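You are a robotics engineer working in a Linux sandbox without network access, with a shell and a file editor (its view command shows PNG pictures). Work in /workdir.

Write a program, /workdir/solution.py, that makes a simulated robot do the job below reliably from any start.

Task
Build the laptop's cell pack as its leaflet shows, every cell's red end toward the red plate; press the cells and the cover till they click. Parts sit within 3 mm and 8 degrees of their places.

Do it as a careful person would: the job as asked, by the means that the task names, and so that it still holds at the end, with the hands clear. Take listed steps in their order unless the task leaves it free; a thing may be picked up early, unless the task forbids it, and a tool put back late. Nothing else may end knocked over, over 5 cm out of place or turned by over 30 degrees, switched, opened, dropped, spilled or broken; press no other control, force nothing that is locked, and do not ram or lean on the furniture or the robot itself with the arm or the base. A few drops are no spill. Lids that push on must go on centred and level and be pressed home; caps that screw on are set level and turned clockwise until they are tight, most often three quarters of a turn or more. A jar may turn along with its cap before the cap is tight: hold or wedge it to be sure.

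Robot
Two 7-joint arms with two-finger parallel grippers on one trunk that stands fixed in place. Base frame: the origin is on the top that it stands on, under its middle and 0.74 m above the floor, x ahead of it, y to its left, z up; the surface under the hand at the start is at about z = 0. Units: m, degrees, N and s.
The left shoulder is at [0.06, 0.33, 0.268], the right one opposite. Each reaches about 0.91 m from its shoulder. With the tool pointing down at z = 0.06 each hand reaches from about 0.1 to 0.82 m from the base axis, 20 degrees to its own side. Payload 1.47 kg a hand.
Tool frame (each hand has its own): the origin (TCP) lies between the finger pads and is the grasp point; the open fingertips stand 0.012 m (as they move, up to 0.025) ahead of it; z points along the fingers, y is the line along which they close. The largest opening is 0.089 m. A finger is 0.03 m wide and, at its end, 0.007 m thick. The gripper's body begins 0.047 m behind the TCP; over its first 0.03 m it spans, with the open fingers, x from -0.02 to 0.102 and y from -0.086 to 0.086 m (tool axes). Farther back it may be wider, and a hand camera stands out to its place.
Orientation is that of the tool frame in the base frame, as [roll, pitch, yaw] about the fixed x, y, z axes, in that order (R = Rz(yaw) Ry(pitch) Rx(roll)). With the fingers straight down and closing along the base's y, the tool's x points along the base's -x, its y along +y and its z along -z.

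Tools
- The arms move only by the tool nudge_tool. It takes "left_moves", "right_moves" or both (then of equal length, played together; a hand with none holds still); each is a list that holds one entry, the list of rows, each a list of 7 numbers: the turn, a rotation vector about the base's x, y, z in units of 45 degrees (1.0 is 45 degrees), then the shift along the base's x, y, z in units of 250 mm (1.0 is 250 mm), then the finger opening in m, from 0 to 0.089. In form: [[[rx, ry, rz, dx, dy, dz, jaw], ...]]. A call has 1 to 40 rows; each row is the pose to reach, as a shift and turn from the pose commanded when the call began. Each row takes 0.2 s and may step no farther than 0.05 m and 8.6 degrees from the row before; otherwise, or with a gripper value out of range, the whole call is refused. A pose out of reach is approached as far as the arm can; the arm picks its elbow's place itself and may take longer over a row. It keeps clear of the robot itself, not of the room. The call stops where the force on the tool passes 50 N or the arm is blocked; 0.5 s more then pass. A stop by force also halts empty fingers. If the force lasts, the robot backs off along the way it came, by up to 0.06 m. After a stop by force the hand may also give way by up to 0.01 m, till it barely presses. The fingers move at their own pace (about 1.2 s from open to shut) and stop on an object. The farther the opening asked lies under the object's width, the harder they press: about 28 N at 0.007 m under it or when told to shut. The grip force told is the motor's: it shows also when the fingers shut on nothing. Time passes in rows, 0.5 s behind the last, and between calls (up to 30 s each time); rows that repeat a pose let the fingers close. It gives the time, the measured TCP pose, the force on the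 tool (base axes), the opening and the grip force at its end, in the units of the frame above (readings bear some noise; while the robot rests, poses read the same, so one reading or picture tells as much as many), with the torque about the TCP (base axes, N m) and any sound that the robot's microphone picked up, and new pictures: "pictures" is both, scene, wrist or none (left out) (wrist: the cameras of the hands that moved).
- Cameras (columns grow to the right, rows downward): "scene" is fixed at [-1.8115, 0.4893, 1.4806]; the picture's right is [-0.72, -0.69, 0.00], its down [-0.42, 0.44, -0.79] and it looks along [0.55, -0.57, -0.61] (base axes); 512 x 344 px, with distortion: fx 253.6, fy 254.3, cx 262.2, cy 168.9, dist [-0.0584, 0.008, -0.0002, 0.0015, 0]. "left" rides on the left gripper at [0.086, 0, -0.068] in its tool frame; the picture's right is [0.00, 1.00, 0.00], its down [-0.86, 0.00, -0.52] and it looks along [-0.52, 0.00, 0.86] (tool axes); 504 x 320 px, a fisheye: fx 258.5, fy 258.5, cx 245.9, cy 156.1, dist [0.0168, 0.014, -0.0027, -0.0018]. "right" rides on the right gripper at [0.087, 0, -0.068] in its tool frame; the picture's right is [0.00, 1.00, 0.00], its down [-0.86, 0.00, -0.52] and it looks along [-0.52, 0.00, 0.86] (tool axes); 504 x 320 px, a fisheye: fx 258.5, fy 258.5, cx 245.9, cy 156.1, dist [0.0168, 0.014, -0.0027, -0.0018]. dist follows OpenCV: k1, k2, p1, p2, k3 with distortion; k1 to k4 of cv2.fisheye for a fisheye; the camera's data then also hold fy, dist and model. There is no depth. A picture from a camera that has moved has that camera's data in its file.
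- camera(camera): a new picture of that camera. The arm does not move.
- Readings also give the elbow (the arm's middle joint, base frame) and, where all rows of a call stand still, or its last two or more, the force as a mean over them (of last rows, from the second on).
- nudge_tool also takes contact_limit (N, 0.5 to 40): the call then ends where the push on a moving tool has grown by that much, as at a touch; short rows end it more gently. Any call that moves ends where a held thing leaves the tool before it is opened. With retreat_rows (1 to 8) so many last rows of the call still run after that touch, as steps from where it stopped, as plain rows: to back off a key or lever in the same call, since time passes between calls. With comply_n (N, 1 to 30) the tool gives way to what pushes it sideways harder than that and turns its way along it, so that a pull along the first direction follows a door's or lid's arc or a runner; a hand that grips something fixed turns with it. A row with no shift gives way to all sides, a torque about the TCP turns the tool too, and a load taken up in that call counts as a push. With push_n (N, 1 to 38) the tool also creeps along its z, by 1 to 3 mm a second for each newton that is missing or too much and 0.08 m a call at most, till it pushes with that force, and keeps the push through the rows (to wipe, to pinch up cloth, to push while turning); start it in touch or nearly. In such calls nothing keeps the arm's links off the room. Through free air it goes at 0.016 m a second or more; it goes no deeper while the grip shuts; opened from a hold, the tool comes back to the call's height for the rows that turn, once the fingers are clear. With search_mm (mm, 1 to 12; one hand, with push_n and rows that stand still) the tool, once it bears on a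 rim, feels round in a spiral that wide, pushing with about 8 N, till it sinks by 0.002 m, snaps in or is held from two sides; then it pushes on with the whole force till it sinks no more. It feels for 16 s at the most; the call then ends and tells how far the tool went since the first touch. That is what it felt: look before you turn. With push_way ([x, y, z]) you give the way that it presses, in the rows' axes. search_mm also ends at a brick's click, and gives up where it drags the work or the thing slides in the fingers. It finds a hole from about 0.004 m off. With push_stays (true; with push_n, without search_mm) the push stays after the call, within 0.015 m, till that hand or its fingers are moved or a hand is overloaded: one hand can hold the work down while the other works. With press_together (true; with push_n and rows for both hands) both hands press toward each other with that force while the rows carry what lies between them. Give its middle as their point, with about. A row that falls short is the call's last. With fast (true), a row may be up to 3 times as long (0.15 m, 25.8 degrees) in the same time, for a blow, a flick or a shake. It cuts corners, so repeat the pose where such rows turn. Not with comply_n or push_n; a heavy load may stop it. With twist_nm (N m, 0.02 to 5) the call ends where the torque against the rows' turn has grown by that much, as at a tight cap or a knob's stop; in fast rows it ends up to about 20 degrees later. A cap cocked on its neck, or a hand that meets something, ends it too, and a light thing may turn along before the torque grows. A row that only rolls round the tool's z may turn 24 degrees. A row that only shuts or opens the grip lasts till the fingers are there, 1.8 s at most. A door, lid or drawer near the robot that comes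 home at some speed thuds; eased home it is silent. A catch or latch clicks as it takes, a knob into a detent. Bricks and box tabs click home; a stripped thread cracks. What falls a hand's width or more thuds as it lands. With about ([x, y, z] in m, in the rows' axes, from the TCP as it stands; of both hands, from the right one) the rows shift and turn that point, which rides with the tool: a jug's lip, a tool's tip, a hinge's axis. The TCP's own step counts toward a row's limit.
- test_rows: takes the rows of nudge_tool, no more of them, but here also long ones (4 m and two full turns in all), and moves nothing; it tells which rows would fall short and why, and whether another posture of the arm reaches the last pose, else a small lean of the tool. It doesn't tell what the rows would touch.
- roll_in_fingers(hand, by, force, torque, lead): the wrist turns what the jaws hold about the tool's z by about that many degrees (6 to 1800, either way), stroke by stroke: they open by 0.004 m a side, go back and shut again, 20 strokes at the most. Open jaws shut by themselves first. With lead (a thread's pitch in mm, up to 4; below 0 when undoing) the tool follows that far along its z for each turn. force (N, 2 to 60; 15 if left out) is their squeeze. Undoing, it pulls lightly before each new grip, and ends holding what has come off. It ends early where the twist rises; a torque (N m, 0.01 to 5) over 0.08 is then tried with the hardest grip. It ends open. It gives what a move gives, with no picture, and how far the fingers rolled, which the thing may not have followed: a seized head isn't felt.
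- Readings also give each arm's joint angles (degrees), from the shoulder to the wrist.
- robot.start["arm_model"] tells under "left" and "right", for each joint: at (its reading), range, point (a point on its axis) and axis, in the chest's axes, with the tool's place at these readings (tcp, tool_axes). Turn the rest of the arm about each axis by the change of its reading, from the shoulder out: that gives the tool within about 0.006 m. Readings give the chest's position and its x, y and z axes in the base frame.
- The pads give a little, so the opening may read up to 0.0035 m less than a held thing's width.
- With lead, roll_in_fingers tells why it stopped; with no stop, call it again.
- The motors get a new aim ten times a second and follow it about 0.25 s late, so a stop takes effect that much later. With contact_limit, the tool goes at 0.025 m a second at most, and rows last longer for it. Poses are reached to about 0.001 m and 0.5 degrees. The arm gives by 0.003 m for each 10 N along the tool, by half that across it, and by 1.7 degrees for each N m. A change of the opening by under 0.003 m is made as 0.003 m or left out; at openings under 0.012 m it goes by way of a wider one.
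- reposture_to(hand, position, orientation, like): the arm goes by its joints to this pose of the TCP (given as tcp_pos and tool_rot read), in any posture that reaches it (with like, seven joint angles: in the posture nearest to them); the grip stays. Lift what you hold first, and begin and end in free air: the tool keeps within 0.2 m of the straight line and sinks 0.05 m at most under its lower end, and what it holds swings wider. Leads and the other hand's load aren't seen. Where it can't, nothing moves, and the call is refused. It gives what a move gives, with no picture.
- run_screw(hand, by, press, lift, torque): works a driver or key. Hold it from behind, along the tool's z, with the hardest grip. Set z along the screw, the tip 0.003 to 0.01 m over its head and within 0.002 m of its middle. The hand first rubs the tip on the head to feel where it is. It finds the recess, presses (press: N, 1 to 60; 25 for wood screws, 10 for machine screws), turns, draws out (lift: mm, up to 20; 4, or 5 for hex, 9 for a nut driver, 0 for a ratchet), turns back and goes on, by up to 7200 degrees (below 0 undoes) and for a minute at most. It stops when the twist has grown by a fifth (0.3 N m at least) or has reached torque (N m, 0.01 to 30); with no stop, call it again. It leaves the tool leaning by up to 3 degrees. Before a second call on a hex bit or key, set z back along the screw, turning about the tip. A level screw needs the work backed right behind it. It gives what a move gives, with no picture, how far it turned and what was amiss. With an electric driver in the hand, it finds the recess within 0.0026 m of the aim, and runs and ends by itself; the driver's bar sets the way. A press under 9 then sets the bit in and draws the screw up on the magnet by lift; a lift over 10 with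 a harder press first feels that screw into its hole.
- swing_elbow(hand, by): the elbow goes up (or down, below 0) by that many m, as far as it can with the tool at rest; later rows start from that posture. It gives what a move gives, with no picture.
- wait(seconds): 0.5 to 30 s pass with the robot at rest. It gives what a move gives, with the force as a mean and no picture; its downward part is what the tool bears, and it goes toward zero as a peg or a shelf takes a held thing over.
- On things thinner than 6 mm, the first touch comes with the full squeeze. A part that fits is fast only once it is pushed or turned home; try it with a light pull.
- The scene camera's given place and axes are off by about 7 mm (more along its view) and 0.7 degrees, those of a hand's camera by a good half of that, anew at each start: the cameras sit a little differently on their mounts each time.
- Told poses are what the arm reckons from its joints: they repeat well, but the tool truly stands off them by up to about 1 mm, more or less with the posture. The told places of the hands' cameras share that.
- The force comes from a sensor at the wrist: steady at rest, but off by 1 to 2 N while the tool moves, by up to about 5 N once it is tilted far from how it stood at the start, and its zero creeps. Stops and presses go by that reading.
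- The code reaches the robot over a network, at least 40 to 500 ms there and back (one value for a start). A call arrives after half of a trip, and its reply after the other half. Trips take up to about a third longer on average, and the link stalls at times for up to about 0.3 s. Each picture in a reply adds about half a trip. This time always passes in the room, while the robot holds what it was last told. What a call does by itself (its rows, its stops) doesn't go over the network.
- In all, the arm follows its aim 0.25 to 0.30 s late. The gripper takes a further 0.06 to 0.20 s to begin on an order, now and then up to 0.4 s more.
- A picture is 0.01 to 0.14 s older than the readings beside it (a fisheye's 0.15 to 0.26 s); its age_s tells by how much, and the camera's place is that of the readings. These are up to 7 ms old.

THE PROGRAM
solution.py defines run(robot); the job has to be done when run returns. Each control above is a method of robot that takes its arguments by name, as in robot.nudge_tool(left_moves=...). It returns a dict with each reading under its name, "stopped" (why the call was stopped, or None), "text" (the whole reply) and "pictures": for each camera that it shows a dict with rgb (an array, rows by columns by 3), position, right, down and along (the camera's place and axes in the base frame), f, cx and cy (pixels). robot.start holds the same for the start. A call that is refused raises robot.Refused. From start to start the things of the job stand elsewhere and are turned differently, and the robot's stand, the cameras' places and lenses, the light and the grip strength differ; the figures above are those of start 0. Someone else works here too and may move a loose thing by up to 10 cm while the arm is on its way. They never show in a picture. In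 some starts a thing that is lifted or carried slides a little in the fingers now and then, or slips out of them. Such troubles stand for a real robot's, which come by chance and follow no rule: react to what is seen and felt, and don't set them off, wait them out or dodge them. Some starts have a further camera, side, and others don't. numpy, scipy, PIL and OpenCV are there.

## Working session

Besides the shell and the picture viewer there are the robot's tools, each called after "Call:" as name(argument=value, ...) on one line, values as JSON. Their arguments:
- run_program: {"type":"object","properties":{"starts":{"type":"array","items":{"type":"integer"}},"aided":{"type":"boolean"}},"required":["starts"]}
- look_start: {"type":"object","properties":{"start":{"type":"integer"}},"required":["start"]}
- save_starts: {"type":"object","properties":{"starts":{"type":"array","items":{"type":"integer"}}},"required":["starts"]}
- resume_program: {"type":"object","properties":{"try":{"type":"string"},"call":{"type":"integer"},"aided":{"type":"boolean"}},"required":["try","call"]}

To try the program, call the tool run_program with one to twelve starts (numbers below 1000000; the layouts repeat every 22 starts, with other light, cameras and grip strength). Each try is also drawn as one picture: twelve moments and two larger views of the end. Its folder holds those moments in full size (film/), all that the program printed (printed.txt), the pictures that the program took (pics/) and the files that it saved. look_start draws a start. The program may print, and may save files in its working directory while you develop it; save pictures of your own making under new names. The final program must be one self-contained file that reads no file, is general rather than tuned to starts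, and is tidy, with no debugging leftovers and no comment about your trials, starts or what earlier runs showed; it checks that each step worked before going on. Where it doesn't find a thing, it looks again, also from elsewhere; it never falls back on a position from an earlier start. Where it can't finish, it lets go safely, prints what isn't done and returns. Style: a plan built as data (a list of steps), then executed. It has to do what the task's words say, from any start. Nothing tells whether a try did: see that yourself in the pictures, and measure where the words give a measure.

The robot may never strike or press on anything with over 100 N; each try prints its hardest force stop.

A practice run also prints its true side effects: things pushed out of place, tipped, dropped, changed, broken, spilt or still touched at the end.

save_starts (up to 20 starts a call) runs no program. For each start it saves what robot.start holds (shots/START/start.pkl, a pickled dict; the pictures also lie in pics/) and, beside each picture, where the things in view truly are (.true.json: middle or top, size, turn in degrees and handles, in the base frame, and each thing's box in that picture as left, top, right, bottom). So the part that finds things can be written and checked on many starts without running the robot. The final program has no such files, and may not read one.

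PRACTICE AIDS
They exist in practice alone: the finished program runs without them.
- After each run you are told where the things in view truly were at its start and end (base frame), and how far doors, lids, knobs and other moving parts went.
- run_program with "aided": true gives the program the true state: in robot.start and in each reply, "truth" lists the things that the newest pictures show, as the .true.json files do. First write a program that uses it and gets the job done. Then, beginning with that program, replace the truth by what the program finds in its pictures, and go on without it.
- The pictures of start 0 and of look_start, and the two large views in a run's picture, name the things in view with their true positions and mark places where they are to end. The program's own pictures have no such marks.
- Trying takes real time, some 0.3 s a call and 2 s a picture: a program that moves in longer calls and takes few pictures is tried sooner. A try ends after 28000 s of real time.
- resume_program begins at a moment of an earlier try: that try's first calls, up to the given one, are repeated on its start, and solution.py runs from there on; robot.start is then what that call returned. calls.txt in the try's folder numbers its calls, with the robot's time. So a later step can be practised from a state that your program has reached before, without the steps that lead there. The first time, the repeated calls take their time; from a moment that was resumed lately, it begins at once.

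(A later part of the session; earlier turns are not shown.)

```bash
cd /workdir && cat src/g_motion.py
```

```text
# ---------------------------------------------------------------- moving the arms

CLUTTER = 0.03
MAST = [(0, 0, 0.9, 0.035), (0, 0, 0.05, 0.065)]
HEAD = (np.array([[0.0, 0.0, 0.85]]), np.array([0.1]))
COLUMN_RADIUS = 0.063
JOINT_WEIGHTS = np.array([1.0, 1.0, 0.8, 0.8, 0.5, 0.5, 0.2])


def column(side):
    return (*shoulder(side), COLUMN_RADIUS)


class Room:
    """The walls ahead and to the left, and the stands. Until these are seen, the far half of the table is taken."""

    def __init__(self):
        self.walls = np.array([0.7, 0.5])
        self.stands = None

    def gaps(self, middles, radii):
        gaps = [(self.walls - middles[..., :2]).min(-1) - 0.02]
        if self.stands is None:
            gaps.append(np.maximum(0.38 - middles[..., 0], middles[..., 2] - 0.275))
        gaps += [STAND.hull.gaps(carried(inverse(place), middles)) - 0.006 for place in self.stands or ()]
        return np.min(gaps, 0) - radii

    def find_walls(self, views):
        """The table stands in a corner: the walls are where it ends."""
        points, maps, _ = overhead(views, 0.0, 2.2)
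        table = cv2.morphologyEx(np.uint8(maps['table'] > 0.7), cv2.MORPH_OPEN, np.ones((11, 11), np.uint8)) > 0
        if table.any():
            self.walls = np.maximum(self.walls, np.quantile(points[table][:, :2], 0.998, axis=0) - 0.01)

    def find_stands(self, views):
        self.stands = []
        for _, place in spot(views, STAND, 0.25, 2.0):
            if all(distance(place, other) > 0.39 for other in self.stands) and place[0, 3] > 0.3:
                self.stands.append(place)


@dataclass
class Visit:
    """A pose of one arm's tool, and the postures on its way straight up from there."""
    arm: 'Arm'
    tool: np.ndarray
    rise: float
    way: np.ndarray
    gap: float
    load: tuple
    cost: float

    @property
    def hover(self):
        return raised(self.tool, self.rise)

    def balls(self):
        middles, radii = arm_balls(self.arm.side, self.way[[0, -1]], self.gap, self.load)
        return middles.reshape(-1, 3), np.tile(radii, 2)


class Body:
    """The robot, with its latest readings."""

    def __init__(self, robot):
        self.robot, self.reply, self.room = robot, robot.start, Room()
        self.clicks = 0
        self.random = np.random.default_rng(0)
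        self.arms = [Arm(self, side) for side in SIDES]

    def call(self, control, **arguments):
        try:
            self.reply = getattr(self.robot, control)(**arguments)
        except self.robot.Refused as refusal:
            raise Trouble(f'{control} was refused: {refusal}')
        self.clicks += any(sound in str(self.reply.get('heard')) for sound in ('snap', 'click'))
        return self.reply['stopped']


class Arm:
    def __init__(self, body, side):
        self.body, self.side = body, side
        self.mount = CAMERA_MOUNT.copy()
        self.aim, self.jaw = self.tool, FULL_GAP
        self.held, self.hold = None, None
        self.shunned = []

    def reading(self, name):
        return np.array(self.body.reply[f'{self.side}_{name}'])

    @property
    def tool(self):
        return pose(*self.reading('tcp_pos'), *self.reading('tool_rot')[::-1])

    @property
    def joints(self):
        return np.radians(self.reading('joint angles'))

    @property
    def gap(self):
        return float(self.reading('finger_gap'))

    @property
    def other(self):
        return next(arm for arm in self.body.arms if arm is not self)

    @property
    def load(self):
        return self.held.kind.balls(self.hold) if self.held else ()

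    def balls(self):
        return arm_balls(self.side, self.joints, self.gap, self.load)

    def grips(self, kind):
        width = kind.size[1] * MM
        return abs(self.gap - width) < min(3 * MM, 0.6 * width)

    def clearance(self, joints, gap, load, other=None, low=False):
        """The least gap to the room and the robot for each posture. When low, the hand may come down to the table."""
        middles, radii = arm_balls(self.side, joints, gap, load)
        gaps = np.min([self.body.room.gaps(middles, radii), ball_gaps(middles, radii, *HEAD)]
                      + [post_gaps(middles, radii, post) for post in MAST + [column(self.other.side)]], 0)
        fore, wrist = np.s_[FIRST_FOREARM_BALL:], np.s_[FIRST_WRIST_BALL:]
        lowest = np.s_[:len(ARM_BALLS) if low else None]
        parts = [gaps, (middles[..., 2] - radii - CLUTTER)[..., lowest],
                 post_gaps(middles[..., fore, :], radii[fore], column(self.side)),
                 ball_gaps(middles[..., wrist, :], radii[wrist],
                           middles[..., :FIRST_FOREARM_BALL, :], radii[:FIRST_FOREARM_BALL])]
        if other:
            parts.append(ball_gaps(middles, radii, *other) - 0.01)
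        return np.min([part.min(-1) for part in parts], 0)

    def visit(self, tool, rise=0.0, gap=FULL_GAP, load=(), start=None):
        """The best way for this arm to come down to a pose from so far above, or None if there is none."""
        joints = postures(self.side, tool)
        joints = joints[limit_margin(joints) > 4]
        for shunned in self.shunned:
            joints = joints[abs(joints - shunned).max(1) > 0.25]
        if not len(joints):
            return None
        start = self.joints if start is None else start

        def costs(ways):
            room = self.clearance(ways, gap, load, low=True).min(1)
            margin = limit_margin(ways).min(1)
            agility = np.linalg.svd(jacobian(self.side, ways), compute_uv=False)[..., -1].min(1)
            effort = np.linalg.norm((ways[:, -1] - start) * JOINT_WEIGHTS, axis=1)
            cost = (3 * ramp(room, 0.05, 0) ** 2 + 2 * ramp(margin, 20, 4) ** 2 + 2 * ramp(agility, 0.1, 0.02) ** 2
                    + 2 * ramp(links(self.side, ways[:, 0])[0][:, 2, 2], 0.5, 0.2) + 2.5 * ramp(ways[:, 0, 5], 0.4, 0)
                    + 0.4 * effort)
            return np.where((room > 0) & (margin > 4) & (agility > 0.02), cost, np.inf)

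        cost = costs(joints[:, None])
        best = np.argsort(cost)[:np.isfinite(cost).sum()]
        if not len(best):
            return None
        ways = follow(self.side, joints[np.r_[best[:6], best[6::4]]], np.array([0, 0, rise]))
        cost = costs(ways)
        return Visit(self, tool, rise, ways[cost.argmin()], gap, load, cost.min()) if np.isfinite(cost.min()) else None

    def route(self, goal, other):
        """Postures that lead to the goal on straight lines of the joints, clear of everything."""
        start, gap, load = self.joints, self.gap, self.load
        at_ends = self.clearance(np.array([start, goal]), gap, load, other)

        def free(joints):
            from_ends = np.linalg.norm((joints[:, None] - [start, goal]) * JOINT_WEIGHTS, axis=-1)
            needed = np.minimum((at_ends + 0.03 * from_ends).min(1), 0.02) - 0.004
            return (self.clearance(joints, gap, load, other) > needed) & (limit_margin(joints) > -1)

        random, nodes, tested = self.body.random, np.array([start, goal]), {}
        for spread in (0.0, 0.25, 0.5, 0.9):
            if spread:
                extra = start + random.uniform(0, 1, (300, 1)) * (goal - start)
                extra += random.normal(0, spread, extra.shape) * random.uniform(0.3, 1, (300, 1))
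                nodes = np.vstack([nodes, extra[free(extra) & (limit_margin(extra) > 8)][:60]])
            lengths = np.linalg.norm((nodes[:, None] - nodes) * JOINT_WEIGHTS, axis=-1) + 0.1
            for _ in range(500):
                for edge in (edge for edge, passable in tested.items() if not passable):
                    lengths[edge] = lengths[edge[::-1]] = 0
                before = dijkstra(lengths, indices=0, return_predecessors=True)[1]
                if before[1] < 0:
                    break
                path = [1]
                while path[0]:
                    path.insert(0, before[path[0]])
                for edge in zip(path, path[1:]):
                    if edge not in tested:
                        ends = nodes[list(edge)]
                        tested[edge] = free(np.linspace(*ends, 3 + int(abs(ends[1] - ends[0]).max() / 0.05))).all()
                    if not tested[edge]:
                        break
                else:
                    return list(nodes[path[1:]])
        self.shunned.append(goal)
        raise Trouble(f'the {self.side} arm finds no free way')

    def reposture(self, goal, tool):
        """Tells whether the robot found a way to the posture."""
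        try:
            stopped = self.body.call('reposture_to', hand=self.side, position=tool[:3, 3].tolist(),
                                     orientation=Rotation.from_matrix(tool[:3, :3]).as_euler('xyz', True).tolist(),
                                     like=np.degrees(goal).tolist())
        except Trouble:
            return False
        self.settle(tool)
        if stopped:
            raise Trouble(f'the {self.side} arm was stopped on its way: {stopped}')
        return True

    def swing(self, goal, tool=None):
        """Goes to a posture by the joints, in parts that the robot keeps to; tells whether it did."""
        track = links(self.side, np.linspace(self.joints, goal, 13))[0][:, 5]
        astray = np.linalg.norm(track - np.linspace(track[0], track[-1], 13), axis=1).max()
        stride = np.degrees(abs(goal - self.joints)[:6].max())
        short = stride < 50 and astray < 0.12 and track[:, 2].min() > track[[0, -1], 2].min() - 0.03
        tool = tool_pose(self.side, goal) if tool is None else tool
        if short and self.reposture(goal, tool):
            return np.degrees(abs(goal - self.joints).max()) < 15
        if stride > 14:
            return self.swing((self.joints + goal) / 2) and self.swing(goal, tool)
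        try:
            self.move(tool, 0.02)
        except Trouble:
            return False
        return True

    def travel(self, goal, tool=None):
        for _ in range(3):
            *stops, _ = self.route(goal, self.other.balls())
            if all(self.swing(stop) for stop in stops) and self.swing(goal, tool):
                return
        self.shunned.append(goal)
        raise Trouble(f'the {self.side} arm does not get to its posture')

    def park(self, clear_of):
        """Gets out of the way of these balls, unless it is already."""
        if ball_gaps(*self.balls(), *clear_of)[4:].min() > 0.06 and self.tool[2, 3] > 0.2:
            return
        spots = [pose(*shoulder(self.side)[:2], height, angle) @ pose(reach, yaw=yaw) @ DOWN for
                 angle, reach, height, yaw in product(range(-120, 121, 30), (0.2, 0.32), (0.34, 0.5), (0,))]
        joints = np.vstack([postures(self.side, spot)[::5] for spot in spots])
        joints = joints[(limit_margin(joints) > 10) & (self.clearance(joints, self.gap, self.load, self.other.balls()) > 0.02)]
        gaps = ball_gaps(*arm_balls(self.side, joints, self.gap, self.load), *clear_of)
        cost = (np.linalg.norm((joints - self.joints) * JOINT_WEIGHTS, axis=1) + 10 * ramp(gaps.min(1), 0.04, 0)
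                + 4 * ramp(gaps[:, FIRST_FOREARM_BALL:].min(1), 0.25, 0.05))
        if not len(cost) or gaps[cost.argmin()].min() < 0.01:
            raise Trouble(f'the {self.side} arm cannot make way')
        self.travel(joints[cost.argmin()])

    def go_above(self, visit, *later):
        """Goes to the top of a visit's way, the other arm making way for this visit and the later ones."""
        try:
            self.other.park([np.concatenate(each) for each in zip(*(each.balls() for each in (visit, *later)))])
        except Trouble:
            self.shunned.append(visit.way[0])
            raise
        self.travel(visit.way[-1], visit.hover)

    def settle(self, aim):
        """Keeps track of the pose that the arm is told to hold, which lies near the one that it reads."""
        shift, turn = difference(self.tool, aim)
        self.aim = self.tool
        self.aim[:3, 3] += np.clip(shift, -0.7 * MM, 0.7 * MM)
        self.aim[:3, :3] = Rotation.from_rotvec(np.clip(turn, -0.005, 0.005)).as_matrix() @ self.aim[:3, :3]

    def rows(self, target, stride, rests=0):
        shift, turn = difference(self.aim, target)
        count = int(np.ceil(max(np.linalg.norm(shift) / stride, np.linalg.norm(turn) / 0.14, 0.1)))
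        shares = np.r_[np.linspace(0, 1, min(count, 40 - rests) + 1)[1:], np.ones(rests)]
        rows = [[*(share * np.degrees(turn) / 45), *(share * shift / 0.25), self.jaw] for share in shares]
        return {f'{self.side}_moves': [np.array(rows).tolist()]}

    def move(self, target, stride=0.03, rests=0, **options):
        """Moves through free air on a straight line."""
        stopped = self.body.call('nudge_tool', **self.rows(target, stride, rests), **options)
        self.settle(target)
        if stopped or distance(self.tool, target) > 4 * MM:
            raise Trouble(f'the {self.side} hand did not get to its pose: {stopped}')

    def feel(self, target, force=3.0, stride=1.5 * MM):
        """Moves on a straight line till something is touched; tells whether that was so."""
        stopped = self.body.call('nudge_tool', **self.rows(target, stride), contact_limit=force)
        self.settle(self.tool if stopped else target)
        return bool(stopped)

    def push(self, depth):
        """Aims that much lower, against whatever is there; gives the upward force."""
        target = raised(self.aim, -depth)
        stopped = self.body.call('nudge_tool', **self.rows(target, 2 * MM, 2))
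        self.aim = self.tool if stopped else target
        return np.inf if stopped else self.reading('force')[2]

    def grip(self, opening):
        self.jaw = float(opening)
        self.body.call('nudge_tool', **self.rows(self.aim, 1.0))

    def view(self, picture):
        covers = [(hand_shape(self.gap), self.tool)] + [(STAND.shape, place) for place in self.body.room.stands or ()]
        load = [(self.held.kind.shape, self.tool @ self.hold)] if self.held else []
        return View(picture, self.tool, self.mount, covers, load)

    def look(self, target=None):
        """A picture of the hand's camera, after a move if there is a target."""
        self.move(self.aim if target is None else target, rests=0 if target is None else 2, pictures='wrist')
        return self.view(self.body.reply['pictures'][self.side])
```

```bash
cd /workdir && cat src/d_vision.py src/e_shapes.py src/f_finding.py
```

```text
# ---------------------------------------------------------------- pictures

TABLE_COLOUR = np.array([48.0, 90.0, 90.0], np.float32)
CAMERA_MOUNT = pose(0.0865, 0, -0.0685, pitch=-31.13) @ pose(yaw=90)

# For each paint: the mix of red, green and blue in which it stands out, and the least step that counts as an edge.
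PAINTS = {'green': ((0, 1, -1), 10), 'red': ((1, -1.2, 0), 18), 'pink': ((1, -1, 0), 18),
          'white': ((0.1, 0.5, 0.4), 22), 'black': ((-0.33, -0.33, -0.33), 14), 'case': ((0.75, -0.5, -0.5), 7)}


def ramp(values, low, high):
    return np.clip((values - low) / (high - low), 0, 1)


def sample(image, pixels):
    pixels = pixels.astype(np.float32)
    return cv2.remap(image, pixels[..., 0], pixels[..., 1], cv2.INTER_LINEAR, borderMode=cv2.BORDER_REPLICATE)


class View:
    """A picture of a hand's camera, its colours balanced by the table's."""

    def __init__(self, picture, tool, mount, covers=(), load=()):
        self.tool, self.mount = tool, mount
        self.covers, self.load = list(covers), list(load)
        self.focal = np.array([picture['f'], picture['fy']])
        self.centre = np.array([picture['cx'], picture['cy']])
        self.lens = np.r_[1.0, picture['dist']]
        rgb = picture['rgb'].astype(np.float32)
        red, green, blue = cv2.split(cv2.GaussianBlur(rgb, (0, 0), 1.5))
        table = (green > 1.3 * red) & (blue > 1.25 * red) & (blue > 0.8 * green) & (green > 25)
        self.rgb = rgb * (TABLE_COLOUR / np.median(rgb[table], 0) if table.sum() > 500 else 1.0)
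        self.size = np.array(rgb.shape[1::-1])

    @property
    def camera(self):
        return self.tool @ self.mount

    def pixels(self, points, camera=None):
        seen = carried(inverse(self.camera if camera is None else camera), points)
        off_axis = np.maximum(np.hypot(seen[..., 0], seen[..., 1]), 1e-9)
        angle = np.minimum(np.arctan2(off_axis, seen[..., 2]), 1.45)
        scale = angle * np.polyval(self.lens[::-1], angle ** 2) / off_axis
        return self.centre + self.focal * seen[..., :2] * scale[..., None]

    def shows(self, points, border=6):
        """Which points lie in the picture with nothing of the robot in front of them."""
        pixels = self.pixels(points)
        shown = ((pixels > border) & (pixels < self.size - border)).all(-1)
        shown &= np.linalg.norm(pixels - self.centre, axis=-1) < 0.55 * self.size[0]
        for shape, place in self.covers + self.load:
            shown[shown] = ~shape.hides(place, self.camera[:3, 3], points[shown])
        return shown

    def share(self, colour, points):
        """How much of a colour the picture has at these points; not a number where too few are seen."""
        shown = self.shows(points)
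        if shown.mean() < 0.4:
            return np.nan
        return sample(self.classes[colour], self.pixels(points[shown])[None]).mean()

    def lightness(self, points):
        return sample(self.paint('white'), self.pixels(points)[None]).mean()

    def paint(self, name):
        return self.rgb @ np.float32(PAINTS[name][0])

    @cached_property
    def classes(self):
        """How much each pixel looks like each of the job's colours, from 0 to 1."""
        red, green, blue = cv2.split(np.log(cv2.GaussianBlur(self.rgb, (0, 0), 0.7) + 3))
        warm, cold, light = red - green, blue - green, green - np.log(TABLE_COLOUR[1])
        grey = ramp(abs(warm), 0.32, 0.18) * ramp(abs(cold + 0.04), 0.3, 0.2)
        return {'table': ramp(warm, -0.25, -0.42) * ramp(cold, -0.28, -0.16),
                'green': ramp(warm, -0.15, -0.4) * ramp(cold, -0.16, -0.3),
                'red': ramp(warm - cold, 0.35, 0.6) * ramp(warm, 0.15, 0.4),
                'pink': ramp(warm, 0.15, 0.28) * ramp(warm - cold, 0.6, 0.45) * ramp(cold, -0.08, 0.0),
                'white': grey * ramp(light, 0.15, 0.45),
                'dark': ramp(warm, -0.42, -0.25) * ramp(light, 0.0, -0.35)}


# ---------------------------------------------------------------- shapes, and fitting them to pictures

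class Solid:
    """A convex body. With a paint, its outline is looked for; without one, it only hides what lies behind it."""

    def __init__(self, corners, paint=None, spacing=2.5 * MM):
        hull = ConvexHull(corners)
        self.corners, self.paint, self.spacing, self.faces = corners, paint, spacing, hull.equations
        self.planes = np.unique(hull.equations.round(9), axis=0)
        points, directions, faces = [], [], []
        for face, k in product(range(len(hull.simplices)) if paint else (), range(3)):
            other = hull.neighbors[face, k]
            if face < other and not np.allclose(self.faces[face], self.faces[other], atol=1e-7):
                start, end = corners[np.delete(hull.simplices[face], k)]
                length = np.linalg.norm(end - start)
                count = int(np.ceil(length / spacing)) if length > 0.3 * MM else 0
                for share in (np.arange(count) + 0.5) / max(count, 1):
                    points.append(start + share * (end - start))
                    directions.append((end - start) / length)
                    faces.append((face, other))
        self.points, self.directions, self.sides = np.array(points), np.array(directions), np.array(faces)

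    def outline(self, eye):
        """Points on the outline as seen from the eye, the outline's direction there and the way out of it."""
        facing = (self.faces[:, :3] @ eye + self.faces[:, 3] > 0)[self.sides]
        on = facing[:, 0] != facing[:, 1]
        outward = unit(np.cross(self.directions[on], self.points[on] - eye))
        outward *= np.sign(((self.points[on] - self.corners.mean(0)) * outward).sum(1, keepdims=True))
        return self.points[on], self.directions[on], outward

    def gaps(self, points):
        return (points @ self.planes[:, :3].T + self.planes[:, 3]).max(-1)

    def moved(self, place):
        return Solid(carried(place, self.corners), self.paint, self.spacing)

    def hides(self, eye, points, grown=0.0):
        at_eye = self.planes[:, :3] @ eye + self.planes[:, 3] - grown
        at_points = points @ self.planes[:, :3].T + self.planes[:, 3] - grown
        with np.errstate(divide='ignore', invalid='ignore'):
            crossing = at_eye / (at_eye - at_points)
        enters = np.where((at_eye > 0) & (at_points <= 0), crossing, 0.0).max(-1)
        leaves = np.where((at_eye <= 0) & (at_points > 0), crossing, 1.0).min(-1)
        return (enters < leaves) & ~((at_eye > 0) & (at_points > 0)).any(-1)


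class Shape:
    """Solids that move as one. The shell's case is open at the top, and does not hide what lies in it."""

    def __init__(self, *solids, margin=1.2 * MM):
        self.solids, self.margin = solids, margin

    def hides(self, place, eye, points):
        eye, points = carried(inverse(place), eye), carried(inverse(place), points)
        return np.any([solid.hides(eye, points, self.margin) for solid in self.solids], 0)

    def outline(self, eye):
        found = []
        for solid in (solid for solid in self.solids if solid.paint):
            points, directions, outward = solid.outline(eye)
            toward, beside = unit(eye - points), points + 0.6 * MM * outward
            clear = np.ones(len(points), bool)
            for other in self.solids:
                if other is not solid and (other.paint != 'case' or solid.paint == 'case'):
                    clear &= ~other.hides(eye, points + 0.3 * MM * toward, -0.05 * MM)
                    if other.paint is None:
                        clear &= ~other.hides(eye, beside + 0.3 * MM * toward, 0.1 * MM)
                    elif other.paint == solid.paint:
                        clear &= ~other.hides(eye, 2 * beside - eye, 0.1 * MM)
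            found.append((points[clear], directions[clear], outward[clear], np.full(clear.sum(), solid.paint)))
        return [np.concatenate(column) for column in zip(*found)]


@dataclass
class Edges:
    """Outline points of a shape, and the edges that a picture has across them."""
    view: View
    points: np.ndarray
    normals: np.ndarray
    found: np.ndarray
    clear: np.ndarray

    def misses(self, place, camera=None):
        return ((self.view.pixels(carried(place, self.points), camera) - self.found) * self.normals).sum(1)


def find_edges(view, shape, place, reach, covers=()):
    """Looks for edges of the right paint within so many pixels of the shape's outline."""
    eye = view.camera[:3, 3]
    points, directions, outward, paints = shape.outline(carried(inverse(place), eye))
    shown = view.shows(carried(place, points))
    for cover, cover_place in covers:
        shown &= ~cover.hides(cover_place, eye, carried(place, points))
    points, directions, outward, paints = points[shown], directions[shown], outward[shown], paints[shown]
    pixels = view.pixels(carried(place, points))
    if not len(points):
        return Edges(view, points, pixels, pixels, shown[shown])
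    along = unit(view.pixels(carried(place, points + MM * directions)) - pixels)
    normals = along[:, ::-1] * [1, -1]
    normals *= np.sign(((view.pixels(carried(place, points + MM * outward)) - pixels) * normals).sum(1))[:, None]
    offsets = np.arange(-reach - 1.5, reach + 1.6, 0.5)
    across = pixels[:, None] + offsets[:, None] * normals[:, None]
    steps = np.zeros((len(points), len(offsets) - 4))
    for paint in set(paints):
        mine = paints == paint
        image = view.paint(paint)
        profile = sum(sample(image, across[mine] + k * along[mine, None]) for k in (-1.2, 0, 1.2)) / 3
        steps[mine] = (profile[:, :-4] + profile[:, 1:-3] - profile[:, 3:-1] - profile[:, 4:]) / PAINTS[paint][1]
    offsets = offsets[2:-2]
    peaks = (steps[:, 1:-1] >= steps[:, :-2]) & (steps[:, 1:-1] > steps[:, 2:])
    best = (peaks * np.maximum(steps[:, 1:-1], 0) / (1 + (offsets[1:-1] / reach) ** 2)).argmax(1) + 1
    rows = np.arange(len(points))
    before, peak, after = (steps[rows, best + k] for k in (-1, 0, 1))
    offset = offsets[best] + 0.25 * np.clip((after - before) / np.maximum(2 * peak - before - after, 1e-6), -1, 1)
    return Edges(view, points, normals, pixels + offset[:, None] * normals, peaks[rows, best - 1] & (peak > 1))


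def solve(misses, start, slack, scale):
    """Robust least squares. The unknowns are expected within their slack of zero; scale is an ordinary miss."""
    values, free = np.array(start, float), np.flatnonzero(slack)
    firmness = 1 / np.asarray(slack, float)[free] ** 2
    missed = misses(values)
    slopes = np.stack([(misses(values + 0.01 * np.eye(len(values))[k]) - missed) / 0.01 for k in free], 1)
    step = np.zeros(len(free))
    for _ in range(6):
        weights = 1 / (1 + ((missed + slopes @ step) / scale) ** 2) ** 2 / max(1.0, scale) ** 2
        normal = slopes.T @ (slopes * weights[:, None]) + np.diag(firmness)
        step = -np.linalg.solve(normal, slopes.T @ (weights * missed) + firmness * values[free])
    values[free] += step
    spread = np.zeros(len(values))
    spread[free] = np.sqrt(np.diag(np.linalg.inv(normal)))
    return values, spread


@dataclass
class Fit:
    place: np.ndarray
    match: float
    count: int
    spread: np.ndarray


def fit(views, shape, guess, slack, reaches=(8, 4, 2, 2), covers=()):
    """Moves a shape from the guess till its outline lies on the pictures' edges. The slack is in mm and degrees."""
    values, slack = np.zeros(7), np.r_[slack, 0.3]
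    for reach in reaches:
        edges = [find_edges(view, shape, guess @ small_move(values[:6]), reach, covers) for view in views]

        def misses(trial):
            place = guess @ small_move(trial[:6])
            return np.concatenate([each.misses(place)[each.clear] for each in edges]) + trial[6]

        values, spread = solve(misses, values, slack, 0.5 * reach)
    count = sum(len(each.points) for each in edges)
    return Fit(guess @ small_move(values[:6]), (abs(misses(values)) < 1.0).sum() / max(count, 25), count, spread[:6])


def adjust_mount(views, shape, places, anchor):
    """The camera's true mount, from pictures of one thing whose place in each is known roughly; and the worst match."""
    mount, values = views[0].mount, np.zeros(13)
    slack = [4, 4, 4, 0.8, 0.8, 0.8, 20, 20, 0, 0, 0, 10, 0.3]
    for scale in (8, 2, 1, 1, 1):
        edges = [find_edges(view, shape, place, 2) for view, place in zip(views, places)]

        def misses(trial):
            moved, place = mount @ small_move(trial[:6]), anchor @ small_move(trial[6:12])
            return [each.misses(place, each.view.tool @ moved)[each.clear] + trial[12] for each in edges]

        values, _ = solve(lambda trial: np.concatenate(misses(trial)), values, slack, scale)
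        if scale == 1:
            to_seen = mount @ inverse(mount @ small_move(values[:6]))
            places = [view.tool @ to_seen @ inverse(view.tool) @ anchor @ small_move(values[6:12]) for view in views]
    matches = [(abs(missed) < 1).sum() / max(len(each.points), 25) for missed, each in zip(misses(values), edges)]
    return mount @ small_move(values[:6]), anchor @ small_move(values[6:12]), min(matches)


def disc(x, radius):
    """A ring of corners about the x axis; in mm."""
    angles = np.arange(24) * np.pi / 12
    return np.stack([np.full(24, x), radius * np.cos(angles), radius * np.sin(angles)], 1) * MM


def slab(half_length, half_width, zs, corner):
    """The corners of a flat box with cut-off upright edges; in mm."""
    return np.vstack([box((-half_length, half_length), (corner - half_width, half_width - corner), zs),
                      box((corner - half_length, half_length - corner), (-half_width, half_width), zs)])


def hand_shape(gap):
    """What the fingers and the gripper's body hide, in the tool's frame."""
    tip, half = fingertip(gap) / MM, gap / MM / 2
    solids = [Solid(box((-36, 36), (-50, 50), (-60, -49)))]
    for way in (1, -1):
        solids += [Solid(box((-15, 15), (way * half, way * (half + 7)), (tip - 14, tip))),
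                   Solid(box((-15, 15), (way * half, way * (half + 12)), (tip - 45, tip - 13))),
                   Solid(np.vstack([box((-15, 15), (way * (half + 1), way * (half + 15)), (tip - 46, tip - 38)),
                                    box((-15, 15), (way * (half + 1), way * (half + 48)), (tip - 76, tip - 68))]))]
    return Shape(*solids)


# ---------------------------------------------------------------- the things on the table

@dataclass(eq=False)
class Kind:
    """A kind of thing, its length along x. The pattern lists (colour, is it there, xs, ys) as seen from above at
    the level; size and pattern are in mm."""
    name: str
    size: tuple
    shape: Shape
    height: float = 0.0
    pattern: tuple = ()
    level: float = 0.0
    yaws: range = range(0)

    @cached_property
    def hull(self):
        return Solid(np.vstack([solid.corners for solid in self.shape.solids]))

    def balls(self, place):
        radius = np.hypot(*sorted(self.size)[:2]) / 2 * MM if self is not COVER else 0.016
        reach = np.maximum(np.array(self.size[:2]) / 2 * MM - 0.7 * radius, 0)
        spots = [np.linspace(-each, each, 1 + int(np.ceil(each / radius))) for each in reach]
        return tuple((*middle, radius) for middle in carried(place, np.array(list(product(*spots, [0.0])))))


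@dataclass(eq=False)
class Part:
    """A thing on the table, or in a rack or the shell: its pose is then kept in that base's frame."""
    kind: Kind
    local: np.ndarray
    base: 'Part' = None
    failures: list = field(default_factory=list)

    @property
    def place(self):
        return self.base.place @ self.local if self.base else self.local

    @place.setter
    def place(self, place):
        self.local = inverse(self.base.place) @ place if self.base else place

    def gaps(self, points):
        return self.kind.hull.gaps(carried(inverse(self.place), points))


def rim(colour, length, width, beyond):
    """Pattern rows that ask for another colour beyond each side of a rectangle."""
    along, across = np.linspace(-0.4, 0.4, 4) * length, (-width / 4, width / 4)
    return tuple(row for way in (1, -1) for row in ((colour, False, along, (way * (width / 2 + beyond),)),
                                                    (colour, False, (way * (length / 2 + beyond),), across)))


def shell_solids():
    solids = [Solid(slab(108.3, 28.95, (0, 4.7), 1), 'case', 4 * MM),
              Solid(box((-106.7, 106.7), (-26.8, 26.8), (4.6, 11.5)), 'case', 4 * MM)]
    solids += [Solid(box((-101.5, 101.5), (y - 1.2, y + 1.2), (2, 11))) for y in (20.2, -2, -24.2)]
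    solids += [Solid(box((-106, 106), (y - 0.6, y + 0.6), (2, 11.4))) for y in (-26, 26)]
    solids += [Solid(box((x - 0.7, x + 0.7), (-26.7, 26.7), (2, 11.4))) for x in (-106, 106)]
    return solids


def mark_solids():
    """The red squares with a white plus on the shell's floor."""
    solids = []
    for x, y in product((-51, 18, 87), (-11.9, 10.3)):
        middle = np.array([x, y, 2.2]) * MM
        solids += [Solid(middle + box((-5.4, 5.4), (-5.7, 5.7), (-0.03, -0.02)), 'red'),
                   Solid(middle + box((-4, 4), (-0.96, 0.96), (-0.01, 0)), 'white', 1.5 * MM),
                   Solid(middle + box((-0.96, 0.96), (-4, 4), (-0.01, 0)), 'white', 1.5 * MM)]
    return solids


SHELL = Kind('shell', (218, 58, 12), Shape(*shell_solids()), level=8, yaws=range(0, 180, 4),
             pattern=(('dark', True, range(-100, 101, 25), (-24, 24)), ('table', False, (-102, 102), (-20, 0, 20)),
                      ('white', False, (-48, -16, 0, 16, 48), (-13, 13)), *rim('dark', 218, 58, 9)))
COVER = Kind('cover', (218, 58, 20), Shape(Solid(box((-109, 109), (-29, 29), (-10, 9.9))),
                                           Solid(box((-52.6, 52.6), (-19.2, 19.2), (10, 10.05)), 'white', 1.5 * MM)),
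             10 * MM, level=18, yaws=range(0, 180, 4),
             pattern=(('dark', True, (-100, -80, -62), (-22, 0, 22)), ('dark', True, (62, 80, 100), (-22, 0, 22)),
                      ('white', True, (-48, -25, 0, 25, 48), (-14, 14)), *rim('white', 218, 58, 8)))
CELL = Kind('cell', (65, 18.4, 18.4),
            Shape(Solid(np.vstack([disc(-32.4, 8.7), disc(-32, 9.1), disc(21.9, 9.1)]), 'green'),
                  Solid(np.vstack([disc(21.9, 9.1), disc(31.6, 9.1), disc(32, 8.7)]), 'red')),
            9.2 * MM, level=10, yaws=range(0, 360, 10),
            pattern=(('green', True, (-26, -16, -6), (-4, 4)), ('green', True, (4, 14), (-4, 4)),
                     ('red', True, (27,), (-3, 3)), ('green', False, (-20, 0, 15), (-16, 16)),
                     ('green', False, (-44, 30), (0,)), ('white', False, (-20, 0, 20), (-16, 16))))
PLATES = {paint: Kind(f'{paint} plate', (47, 2.8, 17.6),
                      Shape(Solid(box((-23.45, 23.45), (-1.35, 1.35), (-8.8, 8.8)), paint, 1.5 * MM)), 8.8 * MM)
          for paint in ('red', 'black', 'white')}
BOARD = Kind('guard board', (96, 2, 18), Shape(Solid(box((-48, 48), (-0.9, 0.9), (-9, 9)), 'green', 2 * MM)), 9 * MM)
PLATE_RACK = Kind('plate rack', (150, 60, 4), Shape(Solid(slab(75, 30, (0, 4), 3.5), 'pink', 4 * MM)),
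                  level=4, yaws=range(0, 180, 5),
                  pattern=(('pink', True, (-70, -40, 0, 40, 70), (-25, 25)), ('table', False, (-70, 0, 70), (-25, 25)),
                           *rim('pink', 150, 60, 6)))
BOARD_RACK = Kind('board rack', (120, 44, 4), Shape(Solid(slab(60, 22.2, (0, 4), 3.5), 'pink', 4 * MM)),
                  level=4, yaws=range(0, 180, 5),
                  pattern=(('pink', True, (-55, -28, 0, 28, 55), (-17, 17)), ('table', False, (-55, 0, 55), (-17, 17)),
                           *rim('pink', 120, 44, 6)))
STAND = Kind('stand', (420, 193, 265),
             Shape(Solid(np.vstack([box((-212, 212), (0, 195), (-50, 0)), box((-212, 212), (135, 140), (265,))]))),
             yaws=range(-130, -49, 2),
             pattern=(('white', True, range(-200, 201, 40), (8,)), ('table', True, range(-200, 201, 40), (-6,)),
                      ('table', True, (-225, 225), (0,)), ('white', True, (-198, 198), (10,))))


# ---------------------------------------------------------------- finding things

PITCH = 3 * MM
TABLE_GRID = np.stack(np.meshgrid(np.arange(-0.06, 0.9, PITCH), np.arange(-0.9, 1.1, PITCH), 0.0, indexing='ij'),
                      -1)[:, :, 0]


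def overhead(views, level, steepest=1.3):
    """A grid of points at a level above the table, and maps of the colours seen there (a half where unseen)."""
    eyes = np.array([view.camera[:3, 3] for view in views])
    low, high = (eyes[:, :2] - steepest * eyes[:, 2:]).min(0), (eyes[:, :2] + steepest * eyes[:, 2:]).max(0)
    rows, columns = (slice(*np.searchsorted(line, [low[k], high[k]]))
                     for k, line in enumerate((TABLE_GRID[:, 0, 0], TABLE_GRID[0, :, 1])))
    points = TABLE_GRID[rows, columns] + [0, 0, level]
    total, maps = np.full(points.shape[:2], 1e-6, np.float32), {}
    for view, eye in zip(views, eyes):
        slant = np.linalg.norm(points[..., :2] - eye[:2], axis=-1) / eye[2]
        weight = np.float32((slant < steepest) * view.shows(points, 2) / (1 + slant ** 2) ** 3)
        pixels = view.pixels(points)
        total += weight
        for colour, image in view.classes.items():
            maps[colour] = maps.get(colour, 0.5e-6) + weight * sample(image, pixels)
    return points, {colour: cv2.GaussianBlur(each / total, (0, 0), 0.7) for colour, each in maps.items()}, total > 1e-5


def spot(views, kind, least=0.3, steepest=1.3):
    """The places where the colours match a kind's pattern, with their scores; the best first."""
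    points, maps, seen = overhead(views, kind.level * MM, steepest)
    pad = int(max(kind.size) * MM / 2 / PITCH) + 10
    maps = {colour: cv2.copyMakeBorder(each, *[pad] * 4, cv2.BORDER_CONSTANT, value=0.5) for colour, each in maps.items()}
    best, yaws = np.zeros(seen.shape, np.float32), np.zeros(seen.shape)
    for yaw in kind.yaws:
        score = np.ones_like(best)
        for colour, wanted, xs, ys in kind.pattern:
            shifts = np.rint(carried(pose(yaw=yaw), box(xs, ys, [0]))[:, :2] / PITCH).astype(int) + pad
            share = sum(maps[colour][i:i + seen.shape[0], j:j + seen.shape[1]] for i, j in shifts) / len(shifts)
            score *= share if wanted else 1 - 0.8 * share
        yaws[score > best] = yaw
        best = np.maximum(best, score)
    best *= seen
    found = []
    while best.max(initial=0) > least and len(found) < 12:
        peak = np.unravel_index(best.argmax(), best.shape)
        place = pose(*points[peak][:2], kind.height, yaws[peak])
        found.append((float(best[peak]), place))
        best[(abs(carried(inverse(place), points)[..., :2]) < np.array(kind.size[:2]) * MM * [0.6, 0.8]).all(-1)] = 0
    return found
```

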